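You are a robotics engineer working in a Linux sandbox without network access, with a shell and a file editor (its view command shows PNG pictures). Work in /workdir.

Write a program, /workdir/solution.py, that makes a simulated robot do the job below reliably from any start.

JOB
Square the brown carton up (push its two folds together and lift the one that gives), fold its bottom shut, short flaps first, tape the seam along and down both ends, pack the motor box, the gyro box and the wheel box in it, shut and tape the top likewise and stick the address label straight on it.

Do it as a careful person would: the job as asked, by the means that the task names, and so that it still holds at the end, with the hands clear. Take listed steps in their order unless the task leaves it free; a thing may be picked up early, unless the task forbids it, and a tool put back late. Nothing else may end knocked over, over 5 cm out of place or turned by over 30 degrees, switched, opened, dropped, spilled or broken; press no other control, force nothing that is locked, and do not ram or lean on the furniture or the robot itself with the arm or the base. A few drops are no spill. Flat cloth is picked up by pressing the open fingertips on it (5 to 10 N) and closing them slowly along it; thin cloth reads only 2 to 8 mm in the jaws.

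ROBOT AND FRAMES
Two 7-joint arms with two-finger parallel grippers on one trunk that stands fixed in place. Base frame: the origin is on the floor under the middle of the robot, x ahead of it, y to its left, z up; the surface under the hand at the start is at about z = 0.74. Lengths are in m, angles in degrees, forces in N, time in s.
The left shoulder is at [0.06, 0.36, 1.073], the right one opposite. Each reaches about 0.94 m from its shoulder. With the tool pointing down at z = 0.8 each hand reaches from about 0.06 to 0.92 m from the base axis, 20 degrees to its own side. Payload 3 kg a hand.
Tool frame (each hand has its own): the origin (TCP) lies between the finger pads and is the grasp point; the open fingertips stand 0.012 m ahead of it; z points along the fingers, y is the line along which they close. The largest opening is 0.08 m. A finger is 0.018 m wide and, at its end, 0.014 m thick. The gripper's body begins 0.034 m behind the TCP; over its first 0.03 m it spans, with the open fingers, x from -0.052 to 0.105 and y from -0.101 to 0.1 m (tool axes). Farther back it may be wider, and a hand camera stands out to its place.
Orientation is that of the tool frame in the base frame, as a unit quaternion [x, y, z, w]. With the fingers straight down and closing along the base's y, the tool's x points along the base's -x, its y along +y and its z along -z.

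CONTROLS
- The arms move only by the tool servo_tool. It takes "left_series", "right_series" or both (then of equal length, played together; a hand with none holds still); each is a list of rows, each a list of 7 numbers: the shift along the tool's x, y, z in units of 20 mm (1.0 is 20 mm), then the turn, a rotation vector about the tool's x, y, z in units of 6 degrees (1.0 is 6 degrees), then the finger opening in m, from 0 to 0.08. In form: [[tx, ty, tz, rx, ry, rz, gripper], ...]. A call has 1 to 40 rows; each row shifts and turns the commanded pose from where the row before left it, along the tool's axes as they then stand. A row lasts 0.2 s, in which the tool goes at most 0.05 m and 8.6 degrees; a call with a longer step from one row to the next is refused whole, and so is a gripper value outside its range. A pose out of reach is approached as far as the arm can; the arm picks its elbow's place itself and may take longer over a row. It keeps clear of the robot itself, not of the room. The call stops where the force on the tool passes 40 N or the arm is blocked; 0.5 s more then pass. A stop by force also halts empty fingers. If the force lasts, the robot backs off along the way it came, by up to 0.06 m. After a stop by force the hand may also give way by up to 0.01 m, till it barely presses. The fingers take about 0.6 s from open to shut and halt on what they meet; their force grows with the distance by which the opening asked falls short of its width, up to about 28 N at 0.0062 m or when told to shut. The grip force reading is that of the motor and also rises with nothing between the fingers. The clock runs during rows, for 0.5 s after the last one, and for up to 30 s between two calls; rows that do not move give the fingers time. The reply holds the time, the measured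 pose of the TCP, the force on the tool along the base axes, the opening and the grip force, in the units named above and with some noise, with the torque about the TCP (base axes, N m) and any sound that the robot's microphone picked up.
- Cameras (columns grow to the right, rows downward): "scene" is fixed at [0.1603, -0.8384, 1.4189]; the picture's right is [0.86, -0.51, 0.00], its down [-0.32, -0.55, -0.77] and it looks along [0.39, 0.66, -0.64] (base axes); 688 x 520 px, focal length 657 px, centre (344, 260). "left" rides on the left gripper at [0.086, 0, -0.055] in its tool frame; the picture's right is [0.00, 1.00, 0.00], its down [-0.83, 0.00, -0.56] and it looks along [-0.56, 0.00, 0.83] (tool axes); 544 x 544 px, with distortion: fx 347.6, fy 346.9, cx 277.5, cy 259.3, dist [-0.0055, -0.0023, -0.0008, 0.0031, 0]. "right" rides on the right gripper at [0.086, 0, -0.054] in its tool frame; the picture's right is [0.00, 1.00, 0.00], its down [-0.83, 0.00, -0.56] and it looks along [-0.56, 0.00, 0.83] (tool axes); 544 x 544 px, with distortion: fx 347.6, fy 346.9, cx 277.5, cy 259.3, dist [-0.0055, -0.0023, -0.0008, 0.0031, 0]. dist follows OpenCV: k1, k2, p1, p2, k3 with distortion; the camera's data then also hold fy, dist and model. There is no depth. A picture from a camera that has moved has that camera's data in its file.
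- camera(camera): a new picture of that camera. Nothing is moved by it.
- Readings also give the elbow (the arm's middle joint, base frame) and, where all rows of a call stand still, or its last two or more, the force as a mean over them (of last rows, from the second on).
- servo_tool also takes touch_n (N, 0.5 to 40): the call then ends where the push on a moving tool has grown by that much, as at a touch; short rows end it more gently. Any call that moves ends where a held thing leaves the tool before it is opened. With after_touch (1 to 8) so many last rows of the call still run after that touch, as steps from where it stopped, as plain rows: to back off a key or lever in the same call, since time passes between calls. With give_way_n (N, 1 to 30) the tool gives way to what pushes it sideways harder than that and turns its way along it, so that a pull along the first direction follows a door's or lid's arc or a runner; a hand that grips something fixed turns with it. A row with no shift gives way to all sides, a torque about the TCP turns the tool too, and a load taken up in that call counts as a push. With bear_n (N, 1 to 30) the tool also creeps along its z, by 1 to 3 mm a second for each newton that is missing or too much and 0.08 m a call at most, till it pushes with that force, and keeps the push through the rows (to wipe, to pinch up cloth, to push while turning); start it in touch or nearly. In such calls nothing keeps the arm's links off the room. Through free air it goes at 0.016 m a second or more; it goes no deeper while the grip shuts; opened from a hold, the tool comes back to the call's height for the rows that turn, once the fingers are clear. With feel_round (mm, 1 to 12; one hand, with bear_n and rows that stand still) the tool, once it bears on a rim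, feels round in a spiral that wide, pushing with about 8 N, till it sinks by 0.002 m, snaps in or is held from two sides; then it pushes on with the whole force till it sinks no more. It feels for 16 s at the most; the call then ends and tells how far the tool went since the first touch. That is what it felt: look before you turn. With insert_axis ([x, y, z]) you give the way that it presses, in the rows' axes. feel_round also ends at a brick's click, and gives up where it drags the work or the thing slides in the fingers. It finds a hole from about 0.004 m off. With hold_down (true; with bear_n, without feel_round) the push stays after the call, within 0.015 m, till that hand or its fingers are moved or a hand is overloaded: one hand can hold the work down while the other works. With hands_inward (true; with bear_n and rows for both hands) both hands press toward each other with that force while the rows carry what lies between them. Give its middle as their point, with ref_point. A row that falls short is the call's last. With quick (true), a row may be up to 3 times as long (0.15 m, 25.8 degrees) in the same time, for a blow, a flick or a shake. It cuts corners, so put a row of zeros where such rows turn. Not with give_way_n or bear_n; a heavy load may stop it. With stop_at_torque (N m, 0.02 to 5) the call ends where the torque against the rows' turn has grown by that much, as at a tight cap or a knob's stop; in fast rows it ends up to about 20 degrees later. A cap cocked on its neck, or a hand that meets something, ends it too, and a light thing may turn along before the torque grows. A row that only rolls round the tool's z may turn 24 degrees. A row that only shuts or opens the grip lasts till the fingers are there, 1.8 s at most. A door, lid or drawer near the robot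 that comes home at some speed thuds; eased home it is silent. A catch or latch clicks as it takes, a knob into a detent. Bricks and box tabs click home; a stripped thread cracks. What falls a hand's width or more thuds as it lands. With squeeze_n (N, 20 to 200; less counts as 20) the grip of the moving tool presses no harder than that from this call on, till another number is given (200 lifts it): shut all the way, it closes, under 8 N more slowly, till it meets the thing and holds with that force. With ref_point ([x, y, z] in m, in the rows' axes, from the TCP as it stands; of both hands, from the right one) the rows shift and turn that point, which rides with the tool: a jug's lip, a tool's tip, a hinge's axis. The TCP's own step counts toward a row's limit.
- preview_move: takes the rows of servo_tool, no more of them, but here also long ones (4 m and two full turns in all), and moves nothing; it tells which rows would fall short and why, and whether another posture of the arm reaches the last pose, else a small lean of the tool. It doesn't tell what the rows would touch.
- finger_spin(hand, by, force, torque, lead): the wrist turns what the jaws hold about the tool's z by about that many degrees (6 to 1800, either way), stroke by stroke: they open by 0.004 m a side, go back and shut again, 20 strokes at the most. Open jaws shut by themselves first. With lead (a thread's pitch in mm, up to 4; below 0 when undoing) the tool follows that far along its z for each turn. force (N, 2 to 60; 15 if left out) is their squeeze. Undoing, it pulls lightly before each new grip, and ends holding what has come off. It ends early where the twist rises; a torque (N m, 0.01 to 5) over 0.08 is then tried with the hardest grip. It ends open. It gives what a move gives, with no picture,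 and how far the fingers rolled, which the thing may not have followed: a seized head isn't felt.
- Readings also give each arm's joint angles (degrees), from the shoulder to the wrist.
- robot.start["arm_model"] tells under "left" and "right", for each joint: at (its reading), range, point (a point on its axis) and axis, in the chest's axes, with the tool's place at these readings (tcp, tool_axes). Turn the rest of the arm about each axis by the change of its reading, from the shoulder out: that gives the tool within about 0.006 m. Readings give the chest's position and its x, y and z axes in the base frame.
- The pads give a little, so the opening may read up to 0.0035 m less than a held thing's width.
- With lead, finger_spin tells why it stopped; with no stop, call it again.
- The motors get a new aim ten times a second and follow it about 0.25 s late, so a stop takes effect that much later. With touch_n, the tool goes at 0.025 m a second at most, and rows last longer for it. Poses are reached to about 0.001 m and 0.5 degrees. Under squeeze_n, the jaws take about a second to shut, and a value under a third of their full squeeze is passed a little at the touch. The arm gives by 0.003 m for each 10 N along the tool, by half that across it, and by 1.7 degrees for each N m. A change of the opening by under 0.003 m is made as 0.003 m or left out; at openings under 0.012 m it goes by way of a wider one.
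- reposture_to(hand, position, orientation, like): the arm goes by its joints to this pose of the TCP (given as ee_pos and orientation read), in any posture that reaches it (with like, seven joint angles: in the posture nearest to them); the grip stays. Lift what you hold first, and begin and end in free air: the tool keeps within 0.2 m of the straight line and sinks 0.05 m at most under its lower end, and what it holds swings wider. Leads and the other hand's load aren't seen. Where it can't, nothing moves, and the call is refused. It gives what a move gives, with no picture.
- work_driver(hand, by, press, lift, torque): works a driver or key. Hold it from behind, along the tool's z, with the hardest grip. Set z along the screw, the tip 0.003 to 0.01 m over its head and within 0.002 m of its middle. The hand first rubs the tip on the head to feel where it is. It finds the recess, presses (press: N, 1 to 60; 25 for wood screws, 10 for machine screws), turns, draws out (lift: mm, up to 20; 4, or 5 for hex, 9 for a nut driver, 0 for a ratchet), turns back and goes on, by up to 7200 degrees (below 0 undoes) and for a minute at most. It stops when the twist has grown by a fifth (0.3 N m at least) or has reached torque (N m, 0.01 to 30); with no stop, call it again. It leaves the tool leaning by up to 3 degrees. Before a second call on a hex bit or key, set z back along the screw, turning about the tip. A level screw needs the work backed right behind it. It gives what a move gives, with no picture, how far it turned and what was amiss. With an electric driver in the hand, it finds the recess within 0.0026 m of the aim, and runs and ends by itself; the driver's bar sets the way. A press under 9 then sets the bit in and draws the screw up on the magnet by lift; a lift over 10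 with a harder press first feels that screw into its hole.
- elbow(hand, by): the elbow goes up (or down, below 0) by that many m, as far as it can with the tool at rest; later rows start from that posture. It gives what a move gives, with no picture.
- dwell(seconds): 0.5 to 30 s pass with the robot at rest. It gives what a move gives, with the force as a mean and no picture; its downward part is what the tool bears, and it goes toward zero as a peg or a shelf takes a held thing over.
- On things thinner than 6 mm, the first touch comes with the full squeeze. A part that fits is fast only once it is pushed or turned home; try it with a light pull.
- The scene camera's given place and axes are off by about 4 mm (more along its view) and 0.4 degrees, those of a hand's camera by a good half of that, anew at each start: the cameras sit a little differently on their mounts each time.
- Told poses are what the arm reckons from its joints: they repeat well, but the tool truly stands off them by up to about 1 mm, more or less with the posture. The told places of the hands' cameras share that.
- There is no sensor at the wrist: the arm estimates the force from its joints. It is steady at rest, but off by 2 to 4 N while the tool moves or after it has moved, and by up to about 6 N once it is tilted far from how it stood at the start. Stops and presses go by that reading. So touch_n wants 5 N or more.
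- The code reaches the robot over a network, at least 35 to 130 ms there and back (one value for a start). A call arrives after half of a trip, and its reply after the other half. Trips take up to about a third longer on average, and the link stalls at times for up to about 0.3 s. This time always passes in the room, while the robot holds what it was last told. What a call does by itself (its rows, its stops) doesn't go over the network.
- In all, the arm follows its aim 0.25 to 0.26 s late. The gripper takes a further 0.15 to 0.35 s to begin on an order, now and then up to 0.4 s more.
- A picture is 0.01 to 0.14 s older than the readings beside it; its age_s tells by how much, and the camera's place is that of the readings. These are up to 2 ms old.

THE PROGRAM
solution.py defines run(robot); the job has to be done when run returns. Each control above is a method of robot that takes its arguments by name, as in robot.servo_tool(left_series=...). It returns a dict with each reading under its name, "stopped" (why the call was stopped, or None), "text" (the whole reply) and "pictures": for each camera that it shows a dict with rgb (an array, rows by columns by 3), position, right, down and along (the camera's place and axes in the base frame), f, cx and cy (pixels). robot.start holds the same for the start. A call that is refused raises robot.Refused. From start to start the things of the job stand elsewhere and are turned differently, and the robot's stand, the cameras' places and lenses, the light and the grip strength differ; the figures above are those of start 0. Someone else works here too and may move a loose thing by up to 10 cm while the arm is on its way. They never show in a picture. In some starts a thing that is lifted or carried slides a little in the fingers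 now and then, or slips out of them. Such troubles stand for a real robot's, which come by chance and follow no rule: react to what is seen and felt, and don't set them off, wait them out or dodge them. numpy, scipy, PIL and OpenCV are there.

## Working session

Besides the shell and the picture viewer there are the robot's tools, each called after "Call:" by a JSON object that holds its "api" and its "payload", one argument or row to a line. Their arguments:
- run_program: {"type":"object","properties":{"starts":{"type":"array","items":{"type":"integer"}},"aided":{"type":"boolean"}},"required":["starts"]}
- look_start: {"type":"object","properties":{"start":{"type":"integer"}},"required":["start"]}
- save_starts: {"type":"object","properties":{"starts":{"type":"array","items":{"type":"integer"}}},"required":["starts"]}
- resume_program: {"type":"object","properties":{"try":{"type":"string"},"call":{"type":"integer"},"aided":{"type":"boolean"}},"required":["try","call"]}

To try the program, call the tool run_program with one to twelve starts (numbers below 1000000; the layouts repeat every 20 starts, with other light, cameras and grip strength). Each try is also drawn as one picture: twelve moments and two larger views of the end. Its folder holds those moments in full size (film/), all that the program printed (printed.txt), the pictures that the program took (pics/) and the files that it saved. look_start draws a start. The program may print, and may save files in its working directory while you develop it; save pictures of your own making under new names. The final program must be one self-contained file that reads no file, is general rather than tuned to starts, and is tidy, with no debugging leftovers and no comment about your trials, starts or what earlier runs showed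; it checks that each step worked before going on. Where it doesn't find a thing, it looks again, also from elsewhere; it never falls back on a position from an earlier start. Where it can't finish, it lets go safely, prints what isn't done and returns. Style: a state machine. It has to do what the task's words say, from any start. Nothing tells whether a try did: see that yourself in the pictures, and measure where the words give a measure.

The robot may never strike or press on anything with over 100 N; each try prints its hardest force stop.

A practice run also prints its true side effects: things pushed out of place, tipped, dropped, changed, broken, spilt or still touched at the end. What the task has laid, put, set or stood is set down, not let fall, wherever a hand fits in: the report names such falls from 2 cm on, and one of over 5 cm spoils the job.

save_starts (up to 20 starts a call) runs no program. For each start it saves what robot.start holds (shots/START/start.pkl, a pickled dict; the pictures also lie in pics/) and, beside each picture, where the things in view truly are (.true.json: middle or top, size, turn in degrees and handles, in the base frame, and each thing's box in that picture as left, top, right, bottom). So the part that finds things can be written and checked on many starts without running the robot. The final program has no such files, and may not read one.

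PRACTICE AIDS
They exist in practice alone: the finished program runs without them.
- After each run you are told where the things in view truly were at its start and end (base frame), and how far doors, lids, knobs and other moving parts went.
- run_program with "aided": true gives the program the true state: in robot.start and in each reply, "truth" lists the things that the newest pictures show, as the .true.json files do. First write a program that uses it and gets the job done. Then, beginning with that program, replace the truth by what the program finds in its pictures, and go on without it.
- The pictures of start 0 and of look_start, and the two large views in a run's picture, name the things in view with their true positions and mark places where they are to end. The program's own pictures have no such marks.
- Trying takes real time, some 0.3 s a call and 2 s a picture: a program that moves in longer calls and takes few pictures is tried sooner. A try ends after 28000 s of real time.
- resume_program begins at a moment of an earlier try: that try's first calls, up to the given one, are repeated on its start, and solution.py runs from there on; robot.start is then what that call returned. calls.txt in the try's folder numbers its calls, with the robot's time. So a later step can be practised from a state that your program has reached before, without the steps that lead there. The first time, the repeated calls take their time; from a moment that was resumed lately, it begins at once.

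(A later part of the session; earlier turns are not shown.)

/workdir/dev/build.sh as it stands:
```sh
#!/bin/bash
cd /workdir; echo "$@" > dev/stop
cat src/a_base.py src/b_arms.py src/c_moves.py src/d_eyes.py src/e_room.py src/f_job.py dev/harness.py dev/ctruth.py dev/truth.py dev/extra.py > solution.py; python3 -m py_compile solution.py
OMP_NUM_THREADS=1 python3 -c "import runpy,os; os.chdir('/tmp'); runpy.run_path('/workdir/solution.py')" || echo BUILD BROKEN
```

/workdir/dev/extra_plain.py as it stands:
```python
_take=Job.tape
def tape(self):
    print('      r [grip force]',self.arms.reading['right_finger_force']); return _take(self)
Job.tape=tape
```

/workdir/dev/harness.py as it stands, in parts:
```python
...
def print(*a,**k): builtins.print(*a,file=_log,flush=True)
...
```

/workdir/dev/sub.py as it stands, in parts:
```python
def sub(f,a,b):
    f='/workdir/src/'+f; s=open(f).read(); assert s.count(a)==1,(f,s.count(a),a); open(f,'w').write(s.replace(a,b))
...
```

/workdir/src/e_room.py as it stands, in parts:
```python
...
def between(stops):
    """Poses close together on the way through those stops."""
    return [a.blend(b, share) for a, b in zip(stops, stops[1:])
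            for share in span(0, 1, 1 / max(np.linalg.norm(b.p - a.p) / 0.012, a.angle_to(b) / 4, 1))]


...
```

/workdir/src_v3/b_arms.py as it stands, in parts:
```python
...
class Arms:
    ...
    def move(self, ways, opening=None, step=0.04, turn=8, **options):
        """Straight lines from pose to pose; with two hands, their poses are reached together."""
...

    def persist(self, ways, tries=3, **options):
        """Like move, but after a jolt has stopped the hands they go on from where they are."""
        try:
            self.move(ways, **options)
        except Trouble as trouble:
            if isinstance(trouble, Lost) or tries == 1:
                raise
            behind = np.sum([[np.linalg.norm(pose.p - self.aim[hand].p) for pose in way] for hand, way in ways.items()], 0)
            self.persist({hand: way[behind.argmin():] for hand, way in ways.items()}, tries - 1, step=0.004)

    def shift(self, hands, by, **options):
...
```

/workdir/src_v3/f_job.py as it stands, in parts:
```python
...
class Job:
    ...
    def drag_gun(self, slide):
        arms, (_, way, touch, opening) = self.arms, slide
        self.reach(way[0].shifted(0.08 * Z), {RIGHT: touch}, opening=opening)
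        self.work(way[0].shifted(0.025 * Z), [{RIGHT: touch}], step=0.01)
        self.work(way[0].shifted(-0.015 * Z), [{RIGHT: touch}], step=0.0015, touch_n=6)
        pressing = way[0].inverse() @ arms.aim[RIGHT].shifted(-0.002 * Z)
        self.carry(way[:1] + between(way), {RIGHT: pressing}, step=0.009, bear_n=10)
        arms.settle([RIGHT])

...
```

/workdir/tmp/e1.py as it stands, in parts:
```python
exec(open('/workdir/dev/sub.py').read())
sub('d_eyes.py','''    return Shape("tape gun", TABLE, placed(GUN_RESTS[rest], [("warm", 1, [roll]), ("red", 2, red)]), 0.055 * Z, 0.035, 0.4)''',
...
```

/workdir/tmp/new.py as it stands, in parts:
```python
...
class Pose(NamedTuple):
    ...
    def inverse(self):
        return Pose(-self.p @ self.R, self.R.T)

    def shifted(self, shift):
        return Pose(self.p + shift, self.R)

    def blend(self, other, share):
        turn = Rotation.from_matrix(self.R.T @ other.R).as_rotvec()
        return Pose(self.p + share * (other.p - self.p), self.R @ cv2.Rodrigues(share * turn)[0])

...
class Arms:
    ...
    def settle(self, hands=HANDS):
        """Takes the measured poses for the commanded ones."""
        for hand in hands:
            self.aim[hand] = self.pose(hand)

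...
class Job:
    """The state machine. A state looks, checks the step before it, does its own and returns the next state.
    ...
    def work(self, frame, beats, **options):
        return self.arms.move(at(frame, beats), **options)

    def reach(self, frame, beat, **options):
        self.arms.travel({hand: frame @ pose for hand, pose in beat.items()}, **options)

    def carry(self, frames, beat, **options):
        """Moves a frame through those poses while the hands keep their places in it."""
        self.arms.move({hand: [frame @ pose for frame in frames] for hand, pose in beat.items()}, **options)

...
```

```bash
cd /workdir && cat runs/149_start282/log.txt | cut -c1-250 | grep -v "votes\|not found"; ls runs/149_start282/*.png; python3 - <<'P'
import glob,cv2,numpy as np
fs=sorted(glob.glob('/workdir/runs/149_start282/pics/*right.png')); print(fs)
ims=[cv2.imread(f) for f in fs[-5:]]
cv2.imwrite('/workdir/tmp/m.png',np.vstack([np.hstack(ims[:2]),np.hstack(ims[2:4])]))
P
```

```text
resumed /workdir/runs/147_start282/ck_445_find_gun.pkl
   456 carton at 0.475 -0.135 17 flaps 90 90 90 90 (88 88 52 52) err   0.2   1.6  -0.0 sh 88.6 q0.87
   FOUND upright [ 0.4859 -0.3545  0.769 ] -112 true [0.486, -0.353, 0.769] -112.0 0
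   hemmed ([(array([ 0.4814, -0.3906]), -112), (array([ 0.5814, -0.2806]), -157)], np.float64(0.06913843876330614)) 0.8s
   touch R z [ 0.  0. -1.] world z [ 0.  0. -1.] y [-0.785  -0.6194  0.    ] x [ 0.6194 -0.785   0.    ]
      above 467 [ 0.4809 -0.3903  0.8869] F [0.6 0.7 0.3] T [-0.08  0.01 -0.04] [   3.   -1.   -7.  152.   -0.   29. -132.]  []
      near 468 [ 0.4813 -0.3905  0.8307] F [-0.6  1.2  2.3] T [-0.1  -0.05  0.03] [   2.    9.   -6.  152.    3.   20. -134.]  []
      touch 469 [ 0.4817 -0.3905  0.8064] F [0.1 0.5 0.7] T [-0.01 -0.06  0.04] [   2.   13.   -5.  151.    4.   16. -136.] stopped in row 20 (right hand): the force on the tool changed by as mu []
      dwell 470 [ 0.4818 -0.3904  0.8064] F [0.3 0.7 0.4] T [ 0.   -0.05  0.02] [   2.   13.   -5.  151.    4.   16. -135.]  []
      pressed 471 [ 0.4821 -0.3903  0.8063] F [-0.3  1.5  5.2] T [-0.13  0.1  -0.02] [   2.   14.   -5.  151.    4.   16. -136.]  []
      step 0.005 472 [ 0.4825 -0.3902  0.8062] F [-0.7  0.9  5.5] T [-0.05 -0.08  0.05] [   2.   14.   -5.  151.    4.   16. -135.]  []
      step 0.012 473 [ 0.4826 -0.39    0.8062] F [-1.9 -1.3  5.9] T [-0.06 -0.07  0.05] [   2.   14.   -5.  151.    4.   16. -135.]  []
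      step 0.019 474 [ 0.4837 -0.3886  0.8062] F [ 0.1 -0.8  5.2] T [-0.05 -0.06  0.02] [   2.   14.   -5.  151.    4.   16. -134.]  []
      step 0.026 475 [ 0.4838 -0.3884  0.8062] F [-1.5 -1.8  5.8] T [-0.09 -0.04  0.02] [   2.   14.   -5.  151.    4.   16. -134.]  []
      step 0.033 476 [ 0.4839 -0.3876  0.8063] F [-1.3 -2.2  5.3] T [ 0.02 -0.08  0.07] [   2.   14.   -5.  151.    4.   16. -134.]  []
      step 0.040 477 [ 0.4849 -0.3862  0.8061] F [-0.2  0.3  4.7] T [ 0.01  0.01 -0.04] [   2.   14.   -5.  151.    4.   16. -133.]  []
      step 0.047 478 [ 0.4849 -0.3861  0.8061] F [-1.  -2.3  5.1] T [ 0.02  0.   -0.01] [   2.   14.   -5.  151.    4.   16. -133.]  []
      step 0.054 479 [ 0.4867 -0.3851  0.8063] F [-1.9 -2.4  6.5] T [ 0.11 -0.1  -0.03] [   3.   14.   -5.  150.    4.   16. -132.]  []
      step 0.061 480 [ 0.4873 -0.3847  0.806 ] F [ 0.  -1.6  6. ] T [ 0.09 -0.04 -0.09] [   3.   14.   -5.  150.    4.   16. -132.]  []
      step 0.068 481 [ 0.4874 -0.3846  0.806 ] F [-1.8 -2.8  6.7] T [ 0.06 -0.03 -0.09] [   3.   14.   -5.  150.    4.   16. -132.]  []
      step 0.075 482 [ 0.4882 -0.3828  0.8062] F [-0.9 -3.   6. ] T [ 0.16 -0.05 -0.05] [   3.   14.   -5.  150.    4.   16. -131.]  []
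      step 0.082 483 [ 0.4898 -0.3819  0.8062] F [ 0.3 -2.6  5.7] T [ 0.17  0.02 -0.13] [   3.   14.   -5.  150.    4.   16. -131.]  []
      step 0.089 484 [ 0.4901 -0.3817  0.8062] F [-1.2 -3.1  5.6] T [ 0.08  0.04 -0.05] [   3.   14.   -5.  150.    4.   16. -130.]  []
      step 0.096 485 [ 0.4913 -0.3804  0.8063] F [ 0.5 -0.5  6. ] T [-0.02 -0.01 -0.14] [   4.   14.   -5.  150.    4.   16. -130.]  []
      step 0.103 486 [ 0.4915 -0.3802  0.8063] F [-1.8 -1.9  7.1] T [-0.1   0.01 -0.1 ] [   4.   14.   -5.  150.    4.   16. -130.]  []
      step 0.110 487 [ 0.4925 -0.3792  0.8061] F [ 1.2 -1.6  6. ] T [ 0.01  0.09 -0.15] [   4.   14.   -5.  149.    5.   16. -129.]  []
      step 0.117 488 [ 0.4927 -0.3786  0.8061] F [-0.4 -1.7  7.7] T [-0.04  0.11 -0.09] [   4.   14.   -5.  149.    5.   16. -129.]  []
  490 t=1015  l[0.440 0.240 1.079] F[-0 -0 2] g79.9 j4=144| r[0.493 -0.379 0.806] F[-0 -2 8] g68.8 j4=149|  bbf=90.1 btf=52.1 ftf=52.2 lbf=89.7 ltf=87.8 lw=88.6 rtf=87.8 | C [0.454, -0.071, 0.786] yaw 17.0 tilt 90
== find_gun call 491 t=1016
end 491 1015.9 not done: ['tape the top', 'stick the label on']
runs/149_start282/film.png
['/workdir/runs/149_start282/pics/504_right.png', '/workdir/runs/149_start282/pics/509_right.png', '/workdir/runs/149_start282/pics/513_right.png', '/workdir/runs/149_start282/pics/516_right.png', '/workdir/runs/149_start282/pics/519_right.png', '/workdir/runs/149_start282/pics/545_right.png']
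```

View /workdir/tmp/m.png

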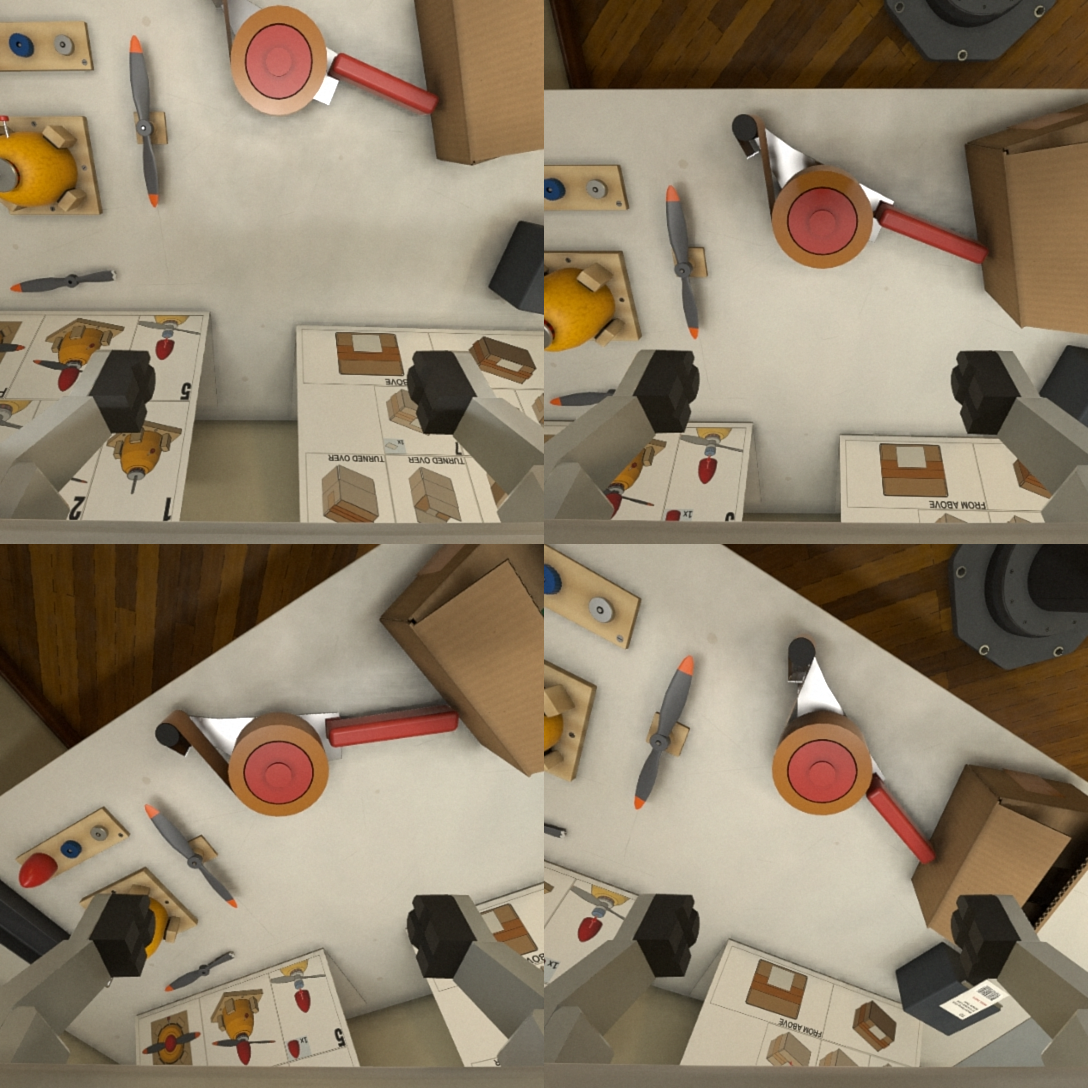

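```bash
cd /workdir && cp dev/extra_plain.py dev/extra.py && cat >> dev/extra.py <<'E'
def drag_gun(self,slide):
    arms, (_, way, touch, opening) = self.arms, slide
    def L(tag):
        r=arms.reading; print('     ',tag,self.robot.n,np.round(r['right_ee_pos'],4),'F',np.round(r['right_ft_force'],1),'T',np.round(r['right_ft_torque'],2),np.round(r['right_joint angles']),(r['stopped'] or '')[:70],[r[k] for k in r if 'heard' in k])
    self.reach(way[0].shifted(0.08 * Z), {RIGHT: touch}, opening=opening); L('above')
    self.work(way[0].shifted(0.025 * Z), [{RIGHT: touch}], step=0.01); L('near')
    self.work(way[0].shifted(-0.015 * Z), [{RIGHT: touch}], step=0.0015, touch_n=6); L('touch')
    pressing = way[0].inverse() @ arms.aim[RIGHT].shifted(-0.002 * Z)
    self.carry(way[:1],{RIGHT:pressing},step=0.009); L('pressed')
    for u,step in ((0.15,0.001),(0.3,0.0015),(0.45,0.002),(0.6,0.003),(0.75,0.004),(1,0.006)):
        try: self.carry([way[0].blend(way[1],u)],{RIGHT:pressing},step=step)
        except Trouble as t: print(t)
        L('step %.4f'%step)
        self.robot.camera(camera='right'); print(self.robot.T.get('red tape gun'))
    arms.settle([RIGHT])
Job.drag_gun=drag_gun
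E
bash dev/build.sh trouble find_gun
```

```text
(no output)
```

Call:
{"api": "resume_program", "payload": {
  "try": "147_start282",
  "call": 445,
  "aided": true
}}

```text
start 282: the program ran to its end; ended at 1012 s after 38 calls; force stops 0; side effects: parcel gun is still touched; picture: runs/150_start282/film.png
truly, at the start (base frame, m): motor box middle [0.446, 0.088, 0.758], turned 33.0 degrees; brown carton inside top [0.501, -0.103, 0.811], turned -80.0 degrees; gyro box middle [0.455, 0.21, 0.753], turned 88.0 degrees; wheel box middle [0.644, 0.141, 0.755], turned 132.0 degrees; address label middle [0.699, 0.009, 0.815], turned -102.0 degrees; red tape gun middle [0.566, -0.394, 0.769], turned 18.0 degrees; brown carton back bottom flap middle [0.486, -0.243, 0.75], turned to 0.0 degrees (shut 90.0, open 0.0); brown carton back wall middle [0.563, -0.229, 0.75], turned to 178.0 degrees (shut 90.0, open 0.0); brown carton right bottom flap middle [0.495, -0.269, 0.744], turned to -0.0 degrees (shut 90.0, open 0.0); brown carton back top flap middle [0.641, -0.214, 0.75], turned to 0.0 degrees (shut 90.0, open 0.0); brown carton right top flap middle [0.642, -0.242, 0.744], turned to -0.0 degrees (shut 90.0, open 0.0); label feeder middle [0.736, 0.001, 0.777], turned -102.0 degrees; brown carton front bottom flap middle [0.461, -0.11, 0.742], turned to 0.0 degrees (shut 90.0, open 0.0); brown carton left bottom flap middle [0.46, -0.082, 0.748], turned to 0.0 degrees (shut 90.0, open 0.0); brown carton left wall middle [0.534, -0.069, 0.748], turned to 2.0 degrees (shut 90.0, open 0.0); brown carton left top flap middle [0.608, -0.055, 0.748], turned to 0.0 degrees (shut 90.0, open 0.0)
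truly, at the end (base frame, m): brown carton middle [0.45, -0.066, 0.786], turned 20.0 degrees; motor box middle [0.439, -0.15, 0.765], turned -162.0 degrees; gyro box middle [0.439, -0.148, 0.796], turned 19.0 degrees; wheel box middle [0.518, -0.122, 0.762], turned -162.0 degrees; address label middle [0.699, 0.009, 0.815], turned -102.0 degrees; red tape gun middle [0.572, -0.261, 0.769], turned -131.0 degrees; brown carton back wall middle [0.5, -0.196, 0.786], turned to 91.4 degrees (shut 90.0, open 0.0); brown carton back top flap middle [0.491, -0.17, 0.852], turned to 52.0 degrees (shut 90.0, open 0.0); brown carton back bottom flap middle [0.488, -0.163, 0.742], turned to 90.0 degrees (shut 90.0, open 0.0); brown carton right top flap middle [0.534, -0.11, 0.828], turned to 87.8 degrees (shut 90.0, open 0.0); brown carton right wall middle [0.566, -0.098, 0.786], turned to 88.6 degrees (shut 90.0, open 0.0); brown carton left top flap middle [0.416, -0.152, 0.828], turned to 87.8 degrees (shut 90.0, open 0.0); brown carton left bottom flap middle [0.416, -0.152, 0.745], turned to 89.7 degrees (shut 90.0, open 0.0); brown carton left wall middle [0.384, -0.164, 0.786], turned to 88.6 degrees (shut 90.0, open 0.0); brown carton front top flap middle [0.459, -0.092, 0.852], turned to 52.1 degrees (shut 90.0, open 0.0); label feeder middle [0.736, 0.001, 0.777], turned -102.0 degrees
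truly, parts that move: brown carton back bottom flap turns from 90 (shut) to 0 (open) degrees: 0 at the start, 0 to 90.1 on the way, 90 at the end; brown carton back wall turns from 90 (shut) to 0 (open) degrees: 178 at the start, 91.4 to 178 on the way, 91.4 at the end; brown carton right bottom flap turns from 90 (shut) to 0 (open) degrees: -0 at the start, -0 to 89.8 on the way, 89.8 at the end; brown carton back top flap turns from 90 (shut) to 0 (open) degrees: 0 at the start, 0 to 52.1 on the way, 52 at the end; brown carton right top flap turns from 90 (shut) to 0 (open) degrees: -0 at the start, -0 to 87.8 on the way, 87.8 at the end; brown carton front bottom flap turns from 90 (shut) to 0 (open) degrees: 0 at the start, 0 to 90.1 on the way, 90.1 at the end; brown carton left bottom flap turns from 90 (shut) to 0 (open) degrees: 0 at the start, 0 to 89.7 on the way, 89.7 at the end; brown carton left wall turns from 90 (shut) to 0 (open) degrees: 2 at the start, 2 to 88.6 on the way, 88.6 at the end
```

```bash
cd /workdir && cat runs/150_start282/log.txt | cut -c1-250 | grep -v "votes\|not found"
```

```text
resumed /workdir/runs/147_start282/ck_445_find_gun.pkl
   456 carton at 0.475 -0.135 17 flaps 90 90 90 90 (88 88 52 52) err   0.3   1.5  -0.1 sh 88.6 q0.88
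   FOUND upright [ 0.4855 -0.3544  0.769 ] -112 true [0.486, -0.353, 0.769] -112.0 0
   hemmed ([(array([ 0.481 , -0.3905]), -112), (array([ 0.581 , -0.2805]), -157)], np.float64(0.06913843876330614)) 0.8s
      above 467 [ 0.4812 -0.3901  0.8865] F [1.3 0.2 1.1] T [-0.06  0.12 -0.02] [   2.   -1.   -6.  152.   -1.   29. -132.]  []
      near 468 [ 0.4816 -0.3906  0.8316] F [0.2 1.2 1. ] T [-0.14 -0.01 -0.05] [   1.    9.   -5.  152.    2.   19. -133.]  []
      touch 469 [ 0.4816 -0.3899  0.8065] F [ 1.  -0.3  1.1] T [0.14 0.03 0.02] [   0.   13.   -4.  151.    3.   15. -134.] stopped in row 20 (right hand): the force on the tool changed by as mu []
      pressed 470 [ 0.4819 -0.3898  0.8064] F [0.5 0.  5.4] T [ 0.2   0.06 -0.02] [   0.   13.   -4.  151.    3.   15. -134.]  []
      step 0.0010 471 [ 0.4957 -0.3741  0.8061] F [-1.1 -0.6  7.4] T [-0.01 -0.2  -0.09] [   3.   15.   -4.  149.    4.   16. -126.]  []
{'name': 'red tape gun', 'centre': [0.488, -0.35, 0.769], 'size': [0.307, 0.125, 0.058], 'yaw': -113.0, 'tilt': 0, 'foot_top_z': [0.74, 0.798], 'handles': [[0.508, -0.257, 0.769]]}
      step 0.0015 473 [ 0.511  -0.358   0.8059] F [-1.5 -1.   6.4] T [-0.23  0.12 -0.11] [   6.   16.   -6.  146.    4.   19. -117.]  []
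{'name': 'red tape gun', 'centre': [0.503, -0.336, 0.769], 'size': [0.307, 0.125, 0.058], 'yaw': -116.0, 'tilt': 0, 'foot_top_z': [0.74, 0.798], 'handles': [[0.529, -0.245, 0.769]]}
      step 0.0020 475 [ 0.5264 -0.3415  0.806 ] F [-1.1 -2.9  7.2] T [-0.06  0.17 -0.06] [   9.   18.   -6.  143.    5.   20. -110.]  []
{'name': 'red tape gun', 'centre': [0.519, -0.321, 0.769], 'size': [0.307, 0.125, 0.058], 'yaw': -120.0, 'tilt': 0, 'foot_top_z': [0.74, 0.798], 'handles': [[0.551, -0.231, 0.769]]}
      step 0.0030 477 [ 0.5407 -0.3255  0.8058] F [-1.7 -3.6  8.8] T [-0.08  0.21  0.  ] [  12.   20.   -6.  140.    6.   22. -102.]  []
{'name': 'red tape gun', 'centre': [0.534, -0.307, 0.769], 'size': [0.307, 0.125, 0.058], 'yaw': -123.0, 'tilt': 0, 'foot_top_z': [0.74, 0.798], 'handles': [[0.57, -0.219, 0.769]]}
      step 0.0040 479 [ 0.5558 -0.3088  0.8058] F [-2.1 -4.1  7.3] T [-0.03  0.2  -0.01] [ 14.  21.  -8. 136.   7.  23. -94.]  []
{'name': 'red tape gun', 'centre': [0.547, -0.291, 0.769], 'size': [0.307, 0.125, 0.058], 'yaw': -125.0, 'tilt': 0, 'foot_top_z': [0.74, 0.798], 'handles': [[0.587, -0.205, 0.769]]}
      step 0.0060 481 [ 0.5802 -0.2809  0.8058] F [-2.8 -1.9  9.2] T [-0.1   0.25 -0.09] [ 18.  24.  -9. 131.   9.  26. -81.]  []
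{'name': 'red tape gun', 'centre': [0.572, -0.261, 0.769], 'size': [0.307, 0.125, 0.058], 'yaw': -131.0, 'tilt': 0, 'foot_top_z': [0.74, 0.798], 'handles': [[0.62, -0.179, 0.769]]}
== find_gun call 483 t=1012
end 483 1011.5 not done: ['tape the top', 'stick the label on']
```

```bash
cd /workdir && cp -r src src_v4a && python3 - <<'P'
exec(open('/workdir/dev/sub.py').read())
sub('b_arms.py','''    def persist(self, ways, tries=3, **options):
        """Like move, but after a jolt has stopped the hands they go on from where they are."""
        try:
            self.move(ways, **options)
''','''    def persist(self, ways, tries=3, step=0.04, **options):
        """Like move, but after a jolt has stopped the hands they go on from where they are, more slowly."""
        try:
            self.move(ways, step=step, **options)
''')
sub('b_arms.py','''            self.persist({hand: way[behind.argmin():] for hand, way in ways.items()}, tries - 1, step=0.004)
''','''            rest = {hand: way[behind.argmin():] for hand, way in ways.items()}
            self.persist(rest, tries - 1, min(step / 2, 0.004), **options)
''')
sub('f_job.py','''        self.carry(way[:1] + between(way), {RIGHT: pressing}, step=0.009, bear_n=10)
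''','''        arms.persist({RIGHT: [frame @ pressing for frame in way[:1] + between(way)]}, tries=4, step=0.004, bear_n=10)
''')
P
cp dev/extra_plain.py dev/extra.py && cat >> dev/extra.py <<'E'
_dg=Job.drag_gun
def drag_gun(self,*a):
    o=self.arms.order
    def order(c,**k):
        o(c,**k); L=self.arms.reading; print('      drag',self.robot.n,[x for x in k if 'series' not in x],np.round(L['right_ee_pos'],4),np.round(L['right_ft_force']),(L['stopped'] or '')[:90])
    self.arms.order=order
    try: _dg(self,*a)
    finally: del self.arms.order
Job.drag_gun=drag_gun
E
bash dev/build.sh
```

```text
(no output)
```

Call:
{"api": "resume_program", "payload": {
  "try": "147_start282",
  "call": 445,
  "aided": true
}}

```text
start 282: the program ran to its end; ended at 1516 s after 286 calls; force stops 2, the hardest at 40 N; side effects: none; picture: runs/151_start282/film.png
truly, at the start (base frame, m): motor box middle [0.446, 0.088, 0.758], turned 33.0 degrees; brown carton inside top [0.501, -0.103, 0.811], turned -80.0 degrees; gyro box middle [0.455, 0.21, 0.753], turned 88.0 degrees; wheel box middle [0.644, 0.141, 0.755], turned 132.0 degrees; address label middle [0.699, 0.009, 0.815], turned -102.0 degrees; red tape gun middle [0.566, -0.394, 0.769], turned 18.0 degrees; brown carton back bottom flap middle [0.486, -0.243, 0.75], turned to 0.0 degrees (shut 90.0, open 0.0); brown carton back wall middle [0.563, -0.229, 0.75], turned to 178.0 degrees (shut 90.0, open 0.0); brown carton right bottom flap middle [0.495, -0.269, 0.744], turned to -0.0 degrees (shut 90.0, open 0.0); brown carton back top flap middle [0.641, -0.214, 0.75], turned to 0.0 degrees (shut 90.0, open 0.0); brown carton right top flap middle [0.642, -0.242, 0.744], turned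 to -0.0 degrees (shut 90.0, open 0.0); label feeder middle [0.736, 0.001, 0.777], turned -102.0 degrees; brown carton front bottom flap middle [0.461, -0.11, 0.742], turned to 0.0 degrees (shut 90.0, open 0.0); brown carton left bottom flap middle [0.46, -0.082, 0.748], turned to 0.0 degrees (shut 90.0, open 0.0); brown carton left wall middle [0.534, -0.069, 0.748], turned to 2.0 degrees (shut 90.0, open 0.0); brown carton left top flap middle [0.608, -0.055, 0.748], turned to 0.0 degrees (shut 90.0, open 0.0)
truly, at the end (base frame, m): brown carton middle [0.454, -0.069, 0.786], turned 18.0 degrees; address label middle [0.461, -0.106, 0.833], turned -71.0 degrees; new propeller middle [0.549, -0.56, 0.765], turned 0.0 degrees; thick washer middle [0.454, -0.652, 0.751], turned 90.0 degrees; red tape gun middle [0.561, -0.392, 0.769], turned 18.0 degrees; knurled nut middle [0.454, -0.704, 0.753], turned 90.0 degrees; spinner cone middle [0.454, -0.764, 0.771], turned 90.0 degrees; brown carton front top flap middle [0.464, -0.102, 0.831], turned to 90.3 degrees (shut 90.0, open 0.0); brown carton back top flap middle [0.488, -0.168, 0.831], turned to 89.9 degrees (shut 90.0, open 0.0); brown carton back wall middle [0.499, -0.2, 0.786], turned to 91.4 degrees (shut 90.0, open 0.0); brown carton right top flap middle [0.536, -0.116, 0.827], turned to 89.9 degrees (shut 90.0, open 0.0)
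truly, parts that move: brown carton back bottom flap turns from 90 (shut) to 0 (open) degrees: 0 at the start, 0 to 90.1 on the way, 90.1 at the end; brown carton back wall turns from 90 (shut) to 0 (open) degrees: 178 at the start, 91.4 to 178 on the way, 91.4 at the end; brown carton right bottom flap turns from 90 (shut) to 0 (open) degrees: -0 at the start, -0 to 89.8 on the way, 89.8 at the end; brown carton back top flap turns from 90 (shut) to 0 (open) degrees: 0 at the start, 0 to 90.4 on the way, 89.9 at the end; brown carton right top flap turns from 90 (shut) to 0 (open) degrees: -0 at the start, -0 to 90 on the way, 89.9 at the end; brown carton front bottom flap turns from 90 (shut) to 0 (open) degrees: 0 at the start, 0 to 90.1 on the way, 90.1 at the end; brown carton left bottom flap turns from 90 (shut) to 0 (open) degrees: 0 at the start, 0 to 89.7 on the way, 89.7 at the end; brown carton left wall turns from 90 (shut) to 0 (open) degrees: 2 at the start, 2 to 88.6 on the way, 88.6 at the end
```

```bash
cd /workdir && cat runs/151_start282/log.txt | cut -c1-220 | grep -v "votes\|not found"
```

```text
resumed /workdir/runs/147_start282/ck_445_find_gun.pkl
   456 carton at 0.475 -0.136 17 flaps 90 90 90 90 (88 88 52 52) err   0.3   1.5  -0.0 sh 88.6 q0.87
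   FOUND upright [ 0.4855 -0.3544  0.769 ] -112 true [0.486, -0.353, 0.769] -112.0 0
   hemmed ([(array([ 0.4809, -0.3905]), -112), (array([ 0.5809, -0.2805]), -157)], np.float64(0.06913843876330614)) 0.8s
      drag 467 [] [ 0.4807 -0.39    0.8867] [2. 1. 1.] 
      drag 468 [] [ 0.4813 -0.3901  0.8313] [-1.  1.  2.] 
      drag 469 ['touch_n'] [ 0.481  -0.3906  0.8063] [-0.  0.  1.] stopped in row 20 (right hand): the force on the tool changed by as much as was asked; the
   STOP 470 stopped in row 9 (right hand): the force on the tool passed its limit at 40 N (the readings are from after the stop); the commanded pose is now the measured one
      drag 470 ['bear_n'] [ 0.4958 -0.373   0.8063] [2. 0. 2.] stopped in row 9 (right hand): the force on the tool passed its limit at 40 N (the reading
   STOP 471 stopped in row 10 (right hand): the force on the tool passed its limit at 40 N (the readings are from after the stop); the commanded pose is now the measured one
      drag 471 ['bear_n'] [ 0.5053 -0.3662  0.8063] [0. 0. 1.] stopped in row 10 (right hand): the force on the tool passed its limit at 40 N (the readin
      drag 472 ['bear_n'] [ 0.5283 -0.3408  0.8062] [-1. -4. 10.] 
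      drag 473 ['bear_n'] [ 0.5539 -0.3126  0.8061] [-1. -2. 10.] 
      drag 474 ['bear_n'] [ 0.5798 -0.2842  0.8063] [-5. -3.  9.] 
      drag 475 ['bear_n'] [ 0.5823 -0.2824  0.806 ] [-0. -2.  9.] 
== find_gun call 476 t=1024
   488 carton at 0.475 -0.136 18 flaps 90 90 90 90 (88 88 52 52) err  -0.7  -0.3   0.6 sh 88.6 q0.88
   FOUND upright [ 0.5931 -0.2606  0.769 ] -151 true [0.594, -0.26, 0.769] -151.0 0
   hemmed ([(array([ 0.5668, -0.2858]), -151), (array([ 0.4868, -0.3458]), 179)], np.float64(0.06913843876330614)) 0.9s
      drag 499 [] [ 0.5673 -0.2863  0.8865] [ 1. -0.  1.] 
      drag 500 [] [ 0.567  -0.2861  0.8315] [1. 0. 2.] 
      drag 501 ['touch_n'] [ 0.5671 -0.2862  0.8064] [0. 1. 2.] stopped in row 20 (right hand): the force on the tool changed by as much as was asked; the
      drag 502 ['bear_n'] [ 0.4895 -0.3451  0.8062] [5. 3. 9.] 
== find_gun call 503 t=1074
   514 carton at 0.475 -0.137 18 flaps 90 90 90 90 (88 88 52 52) err  -1.2  -0.7   1.0 sh 88.6 q0.89
   FOUND upright [ 0.5349 -0.3191  0.769 ] -166 true [0.536, -0.319, 0.769] -166.0 0
   hemmed ([(array([ 0.503 , -0.3365]), -166), (array([ 0.453 , -0.3365]), 179)], np.float64(0.0691384387633061)) 0.7s
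      drag 525 [] [ 0.5005 -0.3375  0.8823] [ 0. -1. -1.] 
      drag 526 [] [ 0.5007 -0.3379  0.8266] [-0.  2.  1.] 
      drag 527 ['touch_n'] [ 0.5009 -0.338   0.8066] [-0.  1.  2.] stopped in row 17 (right hand): the force on the tool changed by as much as was asked; the
      drag 528 ['bear_n'] [ 0.4517 -0.3381  0.8062] [1. 0. 8.] 
== find_gun call 529 t=1117
   541 carton at 0.475 -0.134 18 flaps 90 90 90 90 (88 88 52 52) err   0.1   2.2   0.7 sh 88.6 q0.88
   FOUND upright [ 0.5002 -0.3236  0.769 ] -172 true [0.502, -0.323, 0.769] -173.0 0
   hemmed None 0.0s
== find_gun call 562 t=1197
   573 carton at 0.474 -0.135 18 flaps 90 90 90 90 (88 88 52 52) err  -0.7   1.5   1.0 sh 88.6 q0.87
   FOUND upright [ 0.5662 -0.3928  0.769 ] 19 true [0.566, -0.393, 0.769] 18.0 0
== check_tape call 584 t=1227
   589 carton at 0.474 -0.136 18 flaps 90 90 82 74 (88 88 52 52) err  -1.2   0.8   1.5 sh 88.6 q0.94
   594 taped False
   599 taped False
   604 taped False
check_tape: the tape does not hold the seam from end to end
  607 t=1247  l[0.556 0.019 1.014] F[0 -1 4] g79.9 j4=112| r[0.393 -0.289 1.016] F[0 -0 0] g79.9 j4=168|  btf=52.1 ftf=52.2 ltf=87.8 lw=88.6 rtf=87.8 | C [0.453, -0.07, 0.786] yaw 17.0 tilt 90
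      l [  18   13   12  112   23   57 -101] elbow [0.2  0.3  1.36]
      r [ 18 -41 -13 168  14  41 -65] elbow [-0.08 -0.42  1.36]
== hold_shut call 608 t=1248
   613 carton at 0.474 -0.136 18 flaps 90 90 50 52 (88 88 52 52) err  -1.1   0.8   1.4 sh 88.6 q0.94
   620 carton at 0.471 -0.136 18 flaps 90 90 90 90 (90 90 90 90) err  -4.2   1.3  -0.5 sh 88.6 q0.92
== take_gun call 621 t=1277
   624 tape gun at 0.522 -0.426 19 err   0.3  -0.5   0.9 q0.91
   627 tape gun at 0.522 -0.426 19 err   0.2  -0.2   0.7 q0.86
== tape call 631 t=1297
      r [grip force] 37.1
   gun in hand [-2. -0. -1.] [-3.  0.  0.]
   in hand red [-0.  -0.4  1.5] 1.7 q0.83 
   SOUND 638 ['rip, snap, rip']
   SOUND 655 ['snap, rip']
   roller skew 5 slid 5.0 gap 22.9
   SOUND 656 ['snap']
== put_gun_back call 658 t=1357
   gun in hand [-5.  1. -2.] [-6.  1.  0.]
   670 tape gun at 0.517 -0.426 19 err   0.4  -1.3   0.9 q0.91
== check_tape call 671 t=1389
   676 carton at 0.475 -0.135 19 flaps 90 90 90 84 (90 90 90 90) err  -1.5   1.0   0.7 sh 88.6 q0.95
   681 taped True
== take_label call 682 t=1403
   686 label feeder at 0.737 0.002 -12 err   0.5   0.7  -0.0 q0.82
== stick_label call 699 t=1432
== release_label call 702 t=1440
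== press_label call 710 t=1460
== check_label call 720 t=1496
   725 carton at 0.475 -0.134 19 flaps 90 90 90 84 (90 90 90 90) err  -1.5   0.7   0.7 sh 88.6 q0.69
   729 label at 0.461 -0.107 19 err  -0.7  -0.6   0.3 q0.64
end 730 1515.5 not done: []
```

```bash
cd /workdir && cp dev/extra_plain.py dev/extra.py && bash dev/final.sh && diff versions/v3_run142_143.py solution.py; md5sum solution.py
```

```text
unused: []
2232 lines; longest 125 ; over 130: 0
321,322c321,322
<     def persist(self, ways, tries=3, **options):
<         """Like move, but after a jolt has stopped the hands they go on from where they are."""
---
>     def persist(self, ways, tries=3, step=0.04, **options):
>         """Like move, but after a jolt has stopped the hands they go on from where they are, more slowly."""
324c324
<             self.move(ways, **options)
---
>             self.move(ways, step=step, **options)
329c329,330
<             self.persist({hand: way[behind.argmin():] for hand, way in ways.items()}, tries - 1, step=0.004)
---
>             rest = {hand: way[behind.argmin():] for hand, way in ways.items()}
>             self.persist(rest, tries - 1, min(step / 2, 0.004), **options)
1331a1333,1334
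>         left_wrist, gun_grip = across_seam(0)(-0.3 * Z), (self.gun @ GUN_GRIP).p
>         right_wrist = gun_grip + 0.088 * unit((SHOULDER[RIGHT] - gun_grip) * (X + Y))
1341c1344,1346
<             arms_crossed = np.maximum(0.67 * x - 0.77 * y + 0.0036 * yaw - 0.175, 0)
---
>             wrists_apart = np.hypot(*(shifts + turned(Z, yaw) @ left_wrist - right_wrist).T[:2])
>             arms_crossed = (np.maximum(0.67 * x - 0.77 * y + 0.0036 * yaw - 0.175, 0)
>                             + np.maximum((0.275 if end == "bottom" else 0.255) - wrists_apart, 0))
2022c2027
<         self.carry(way[:1] + between(way), {RIGHT: pressing}, step=0.009, bear_n=10)
---
>         arms.persist({RIGHT: [frame @ pressing for frame in way[:1] + between(way)]}, tries=4, step=0.004, bear_n=10)
41ccb40de1d9221aeeb7d7f88df8e286  solution.py
```

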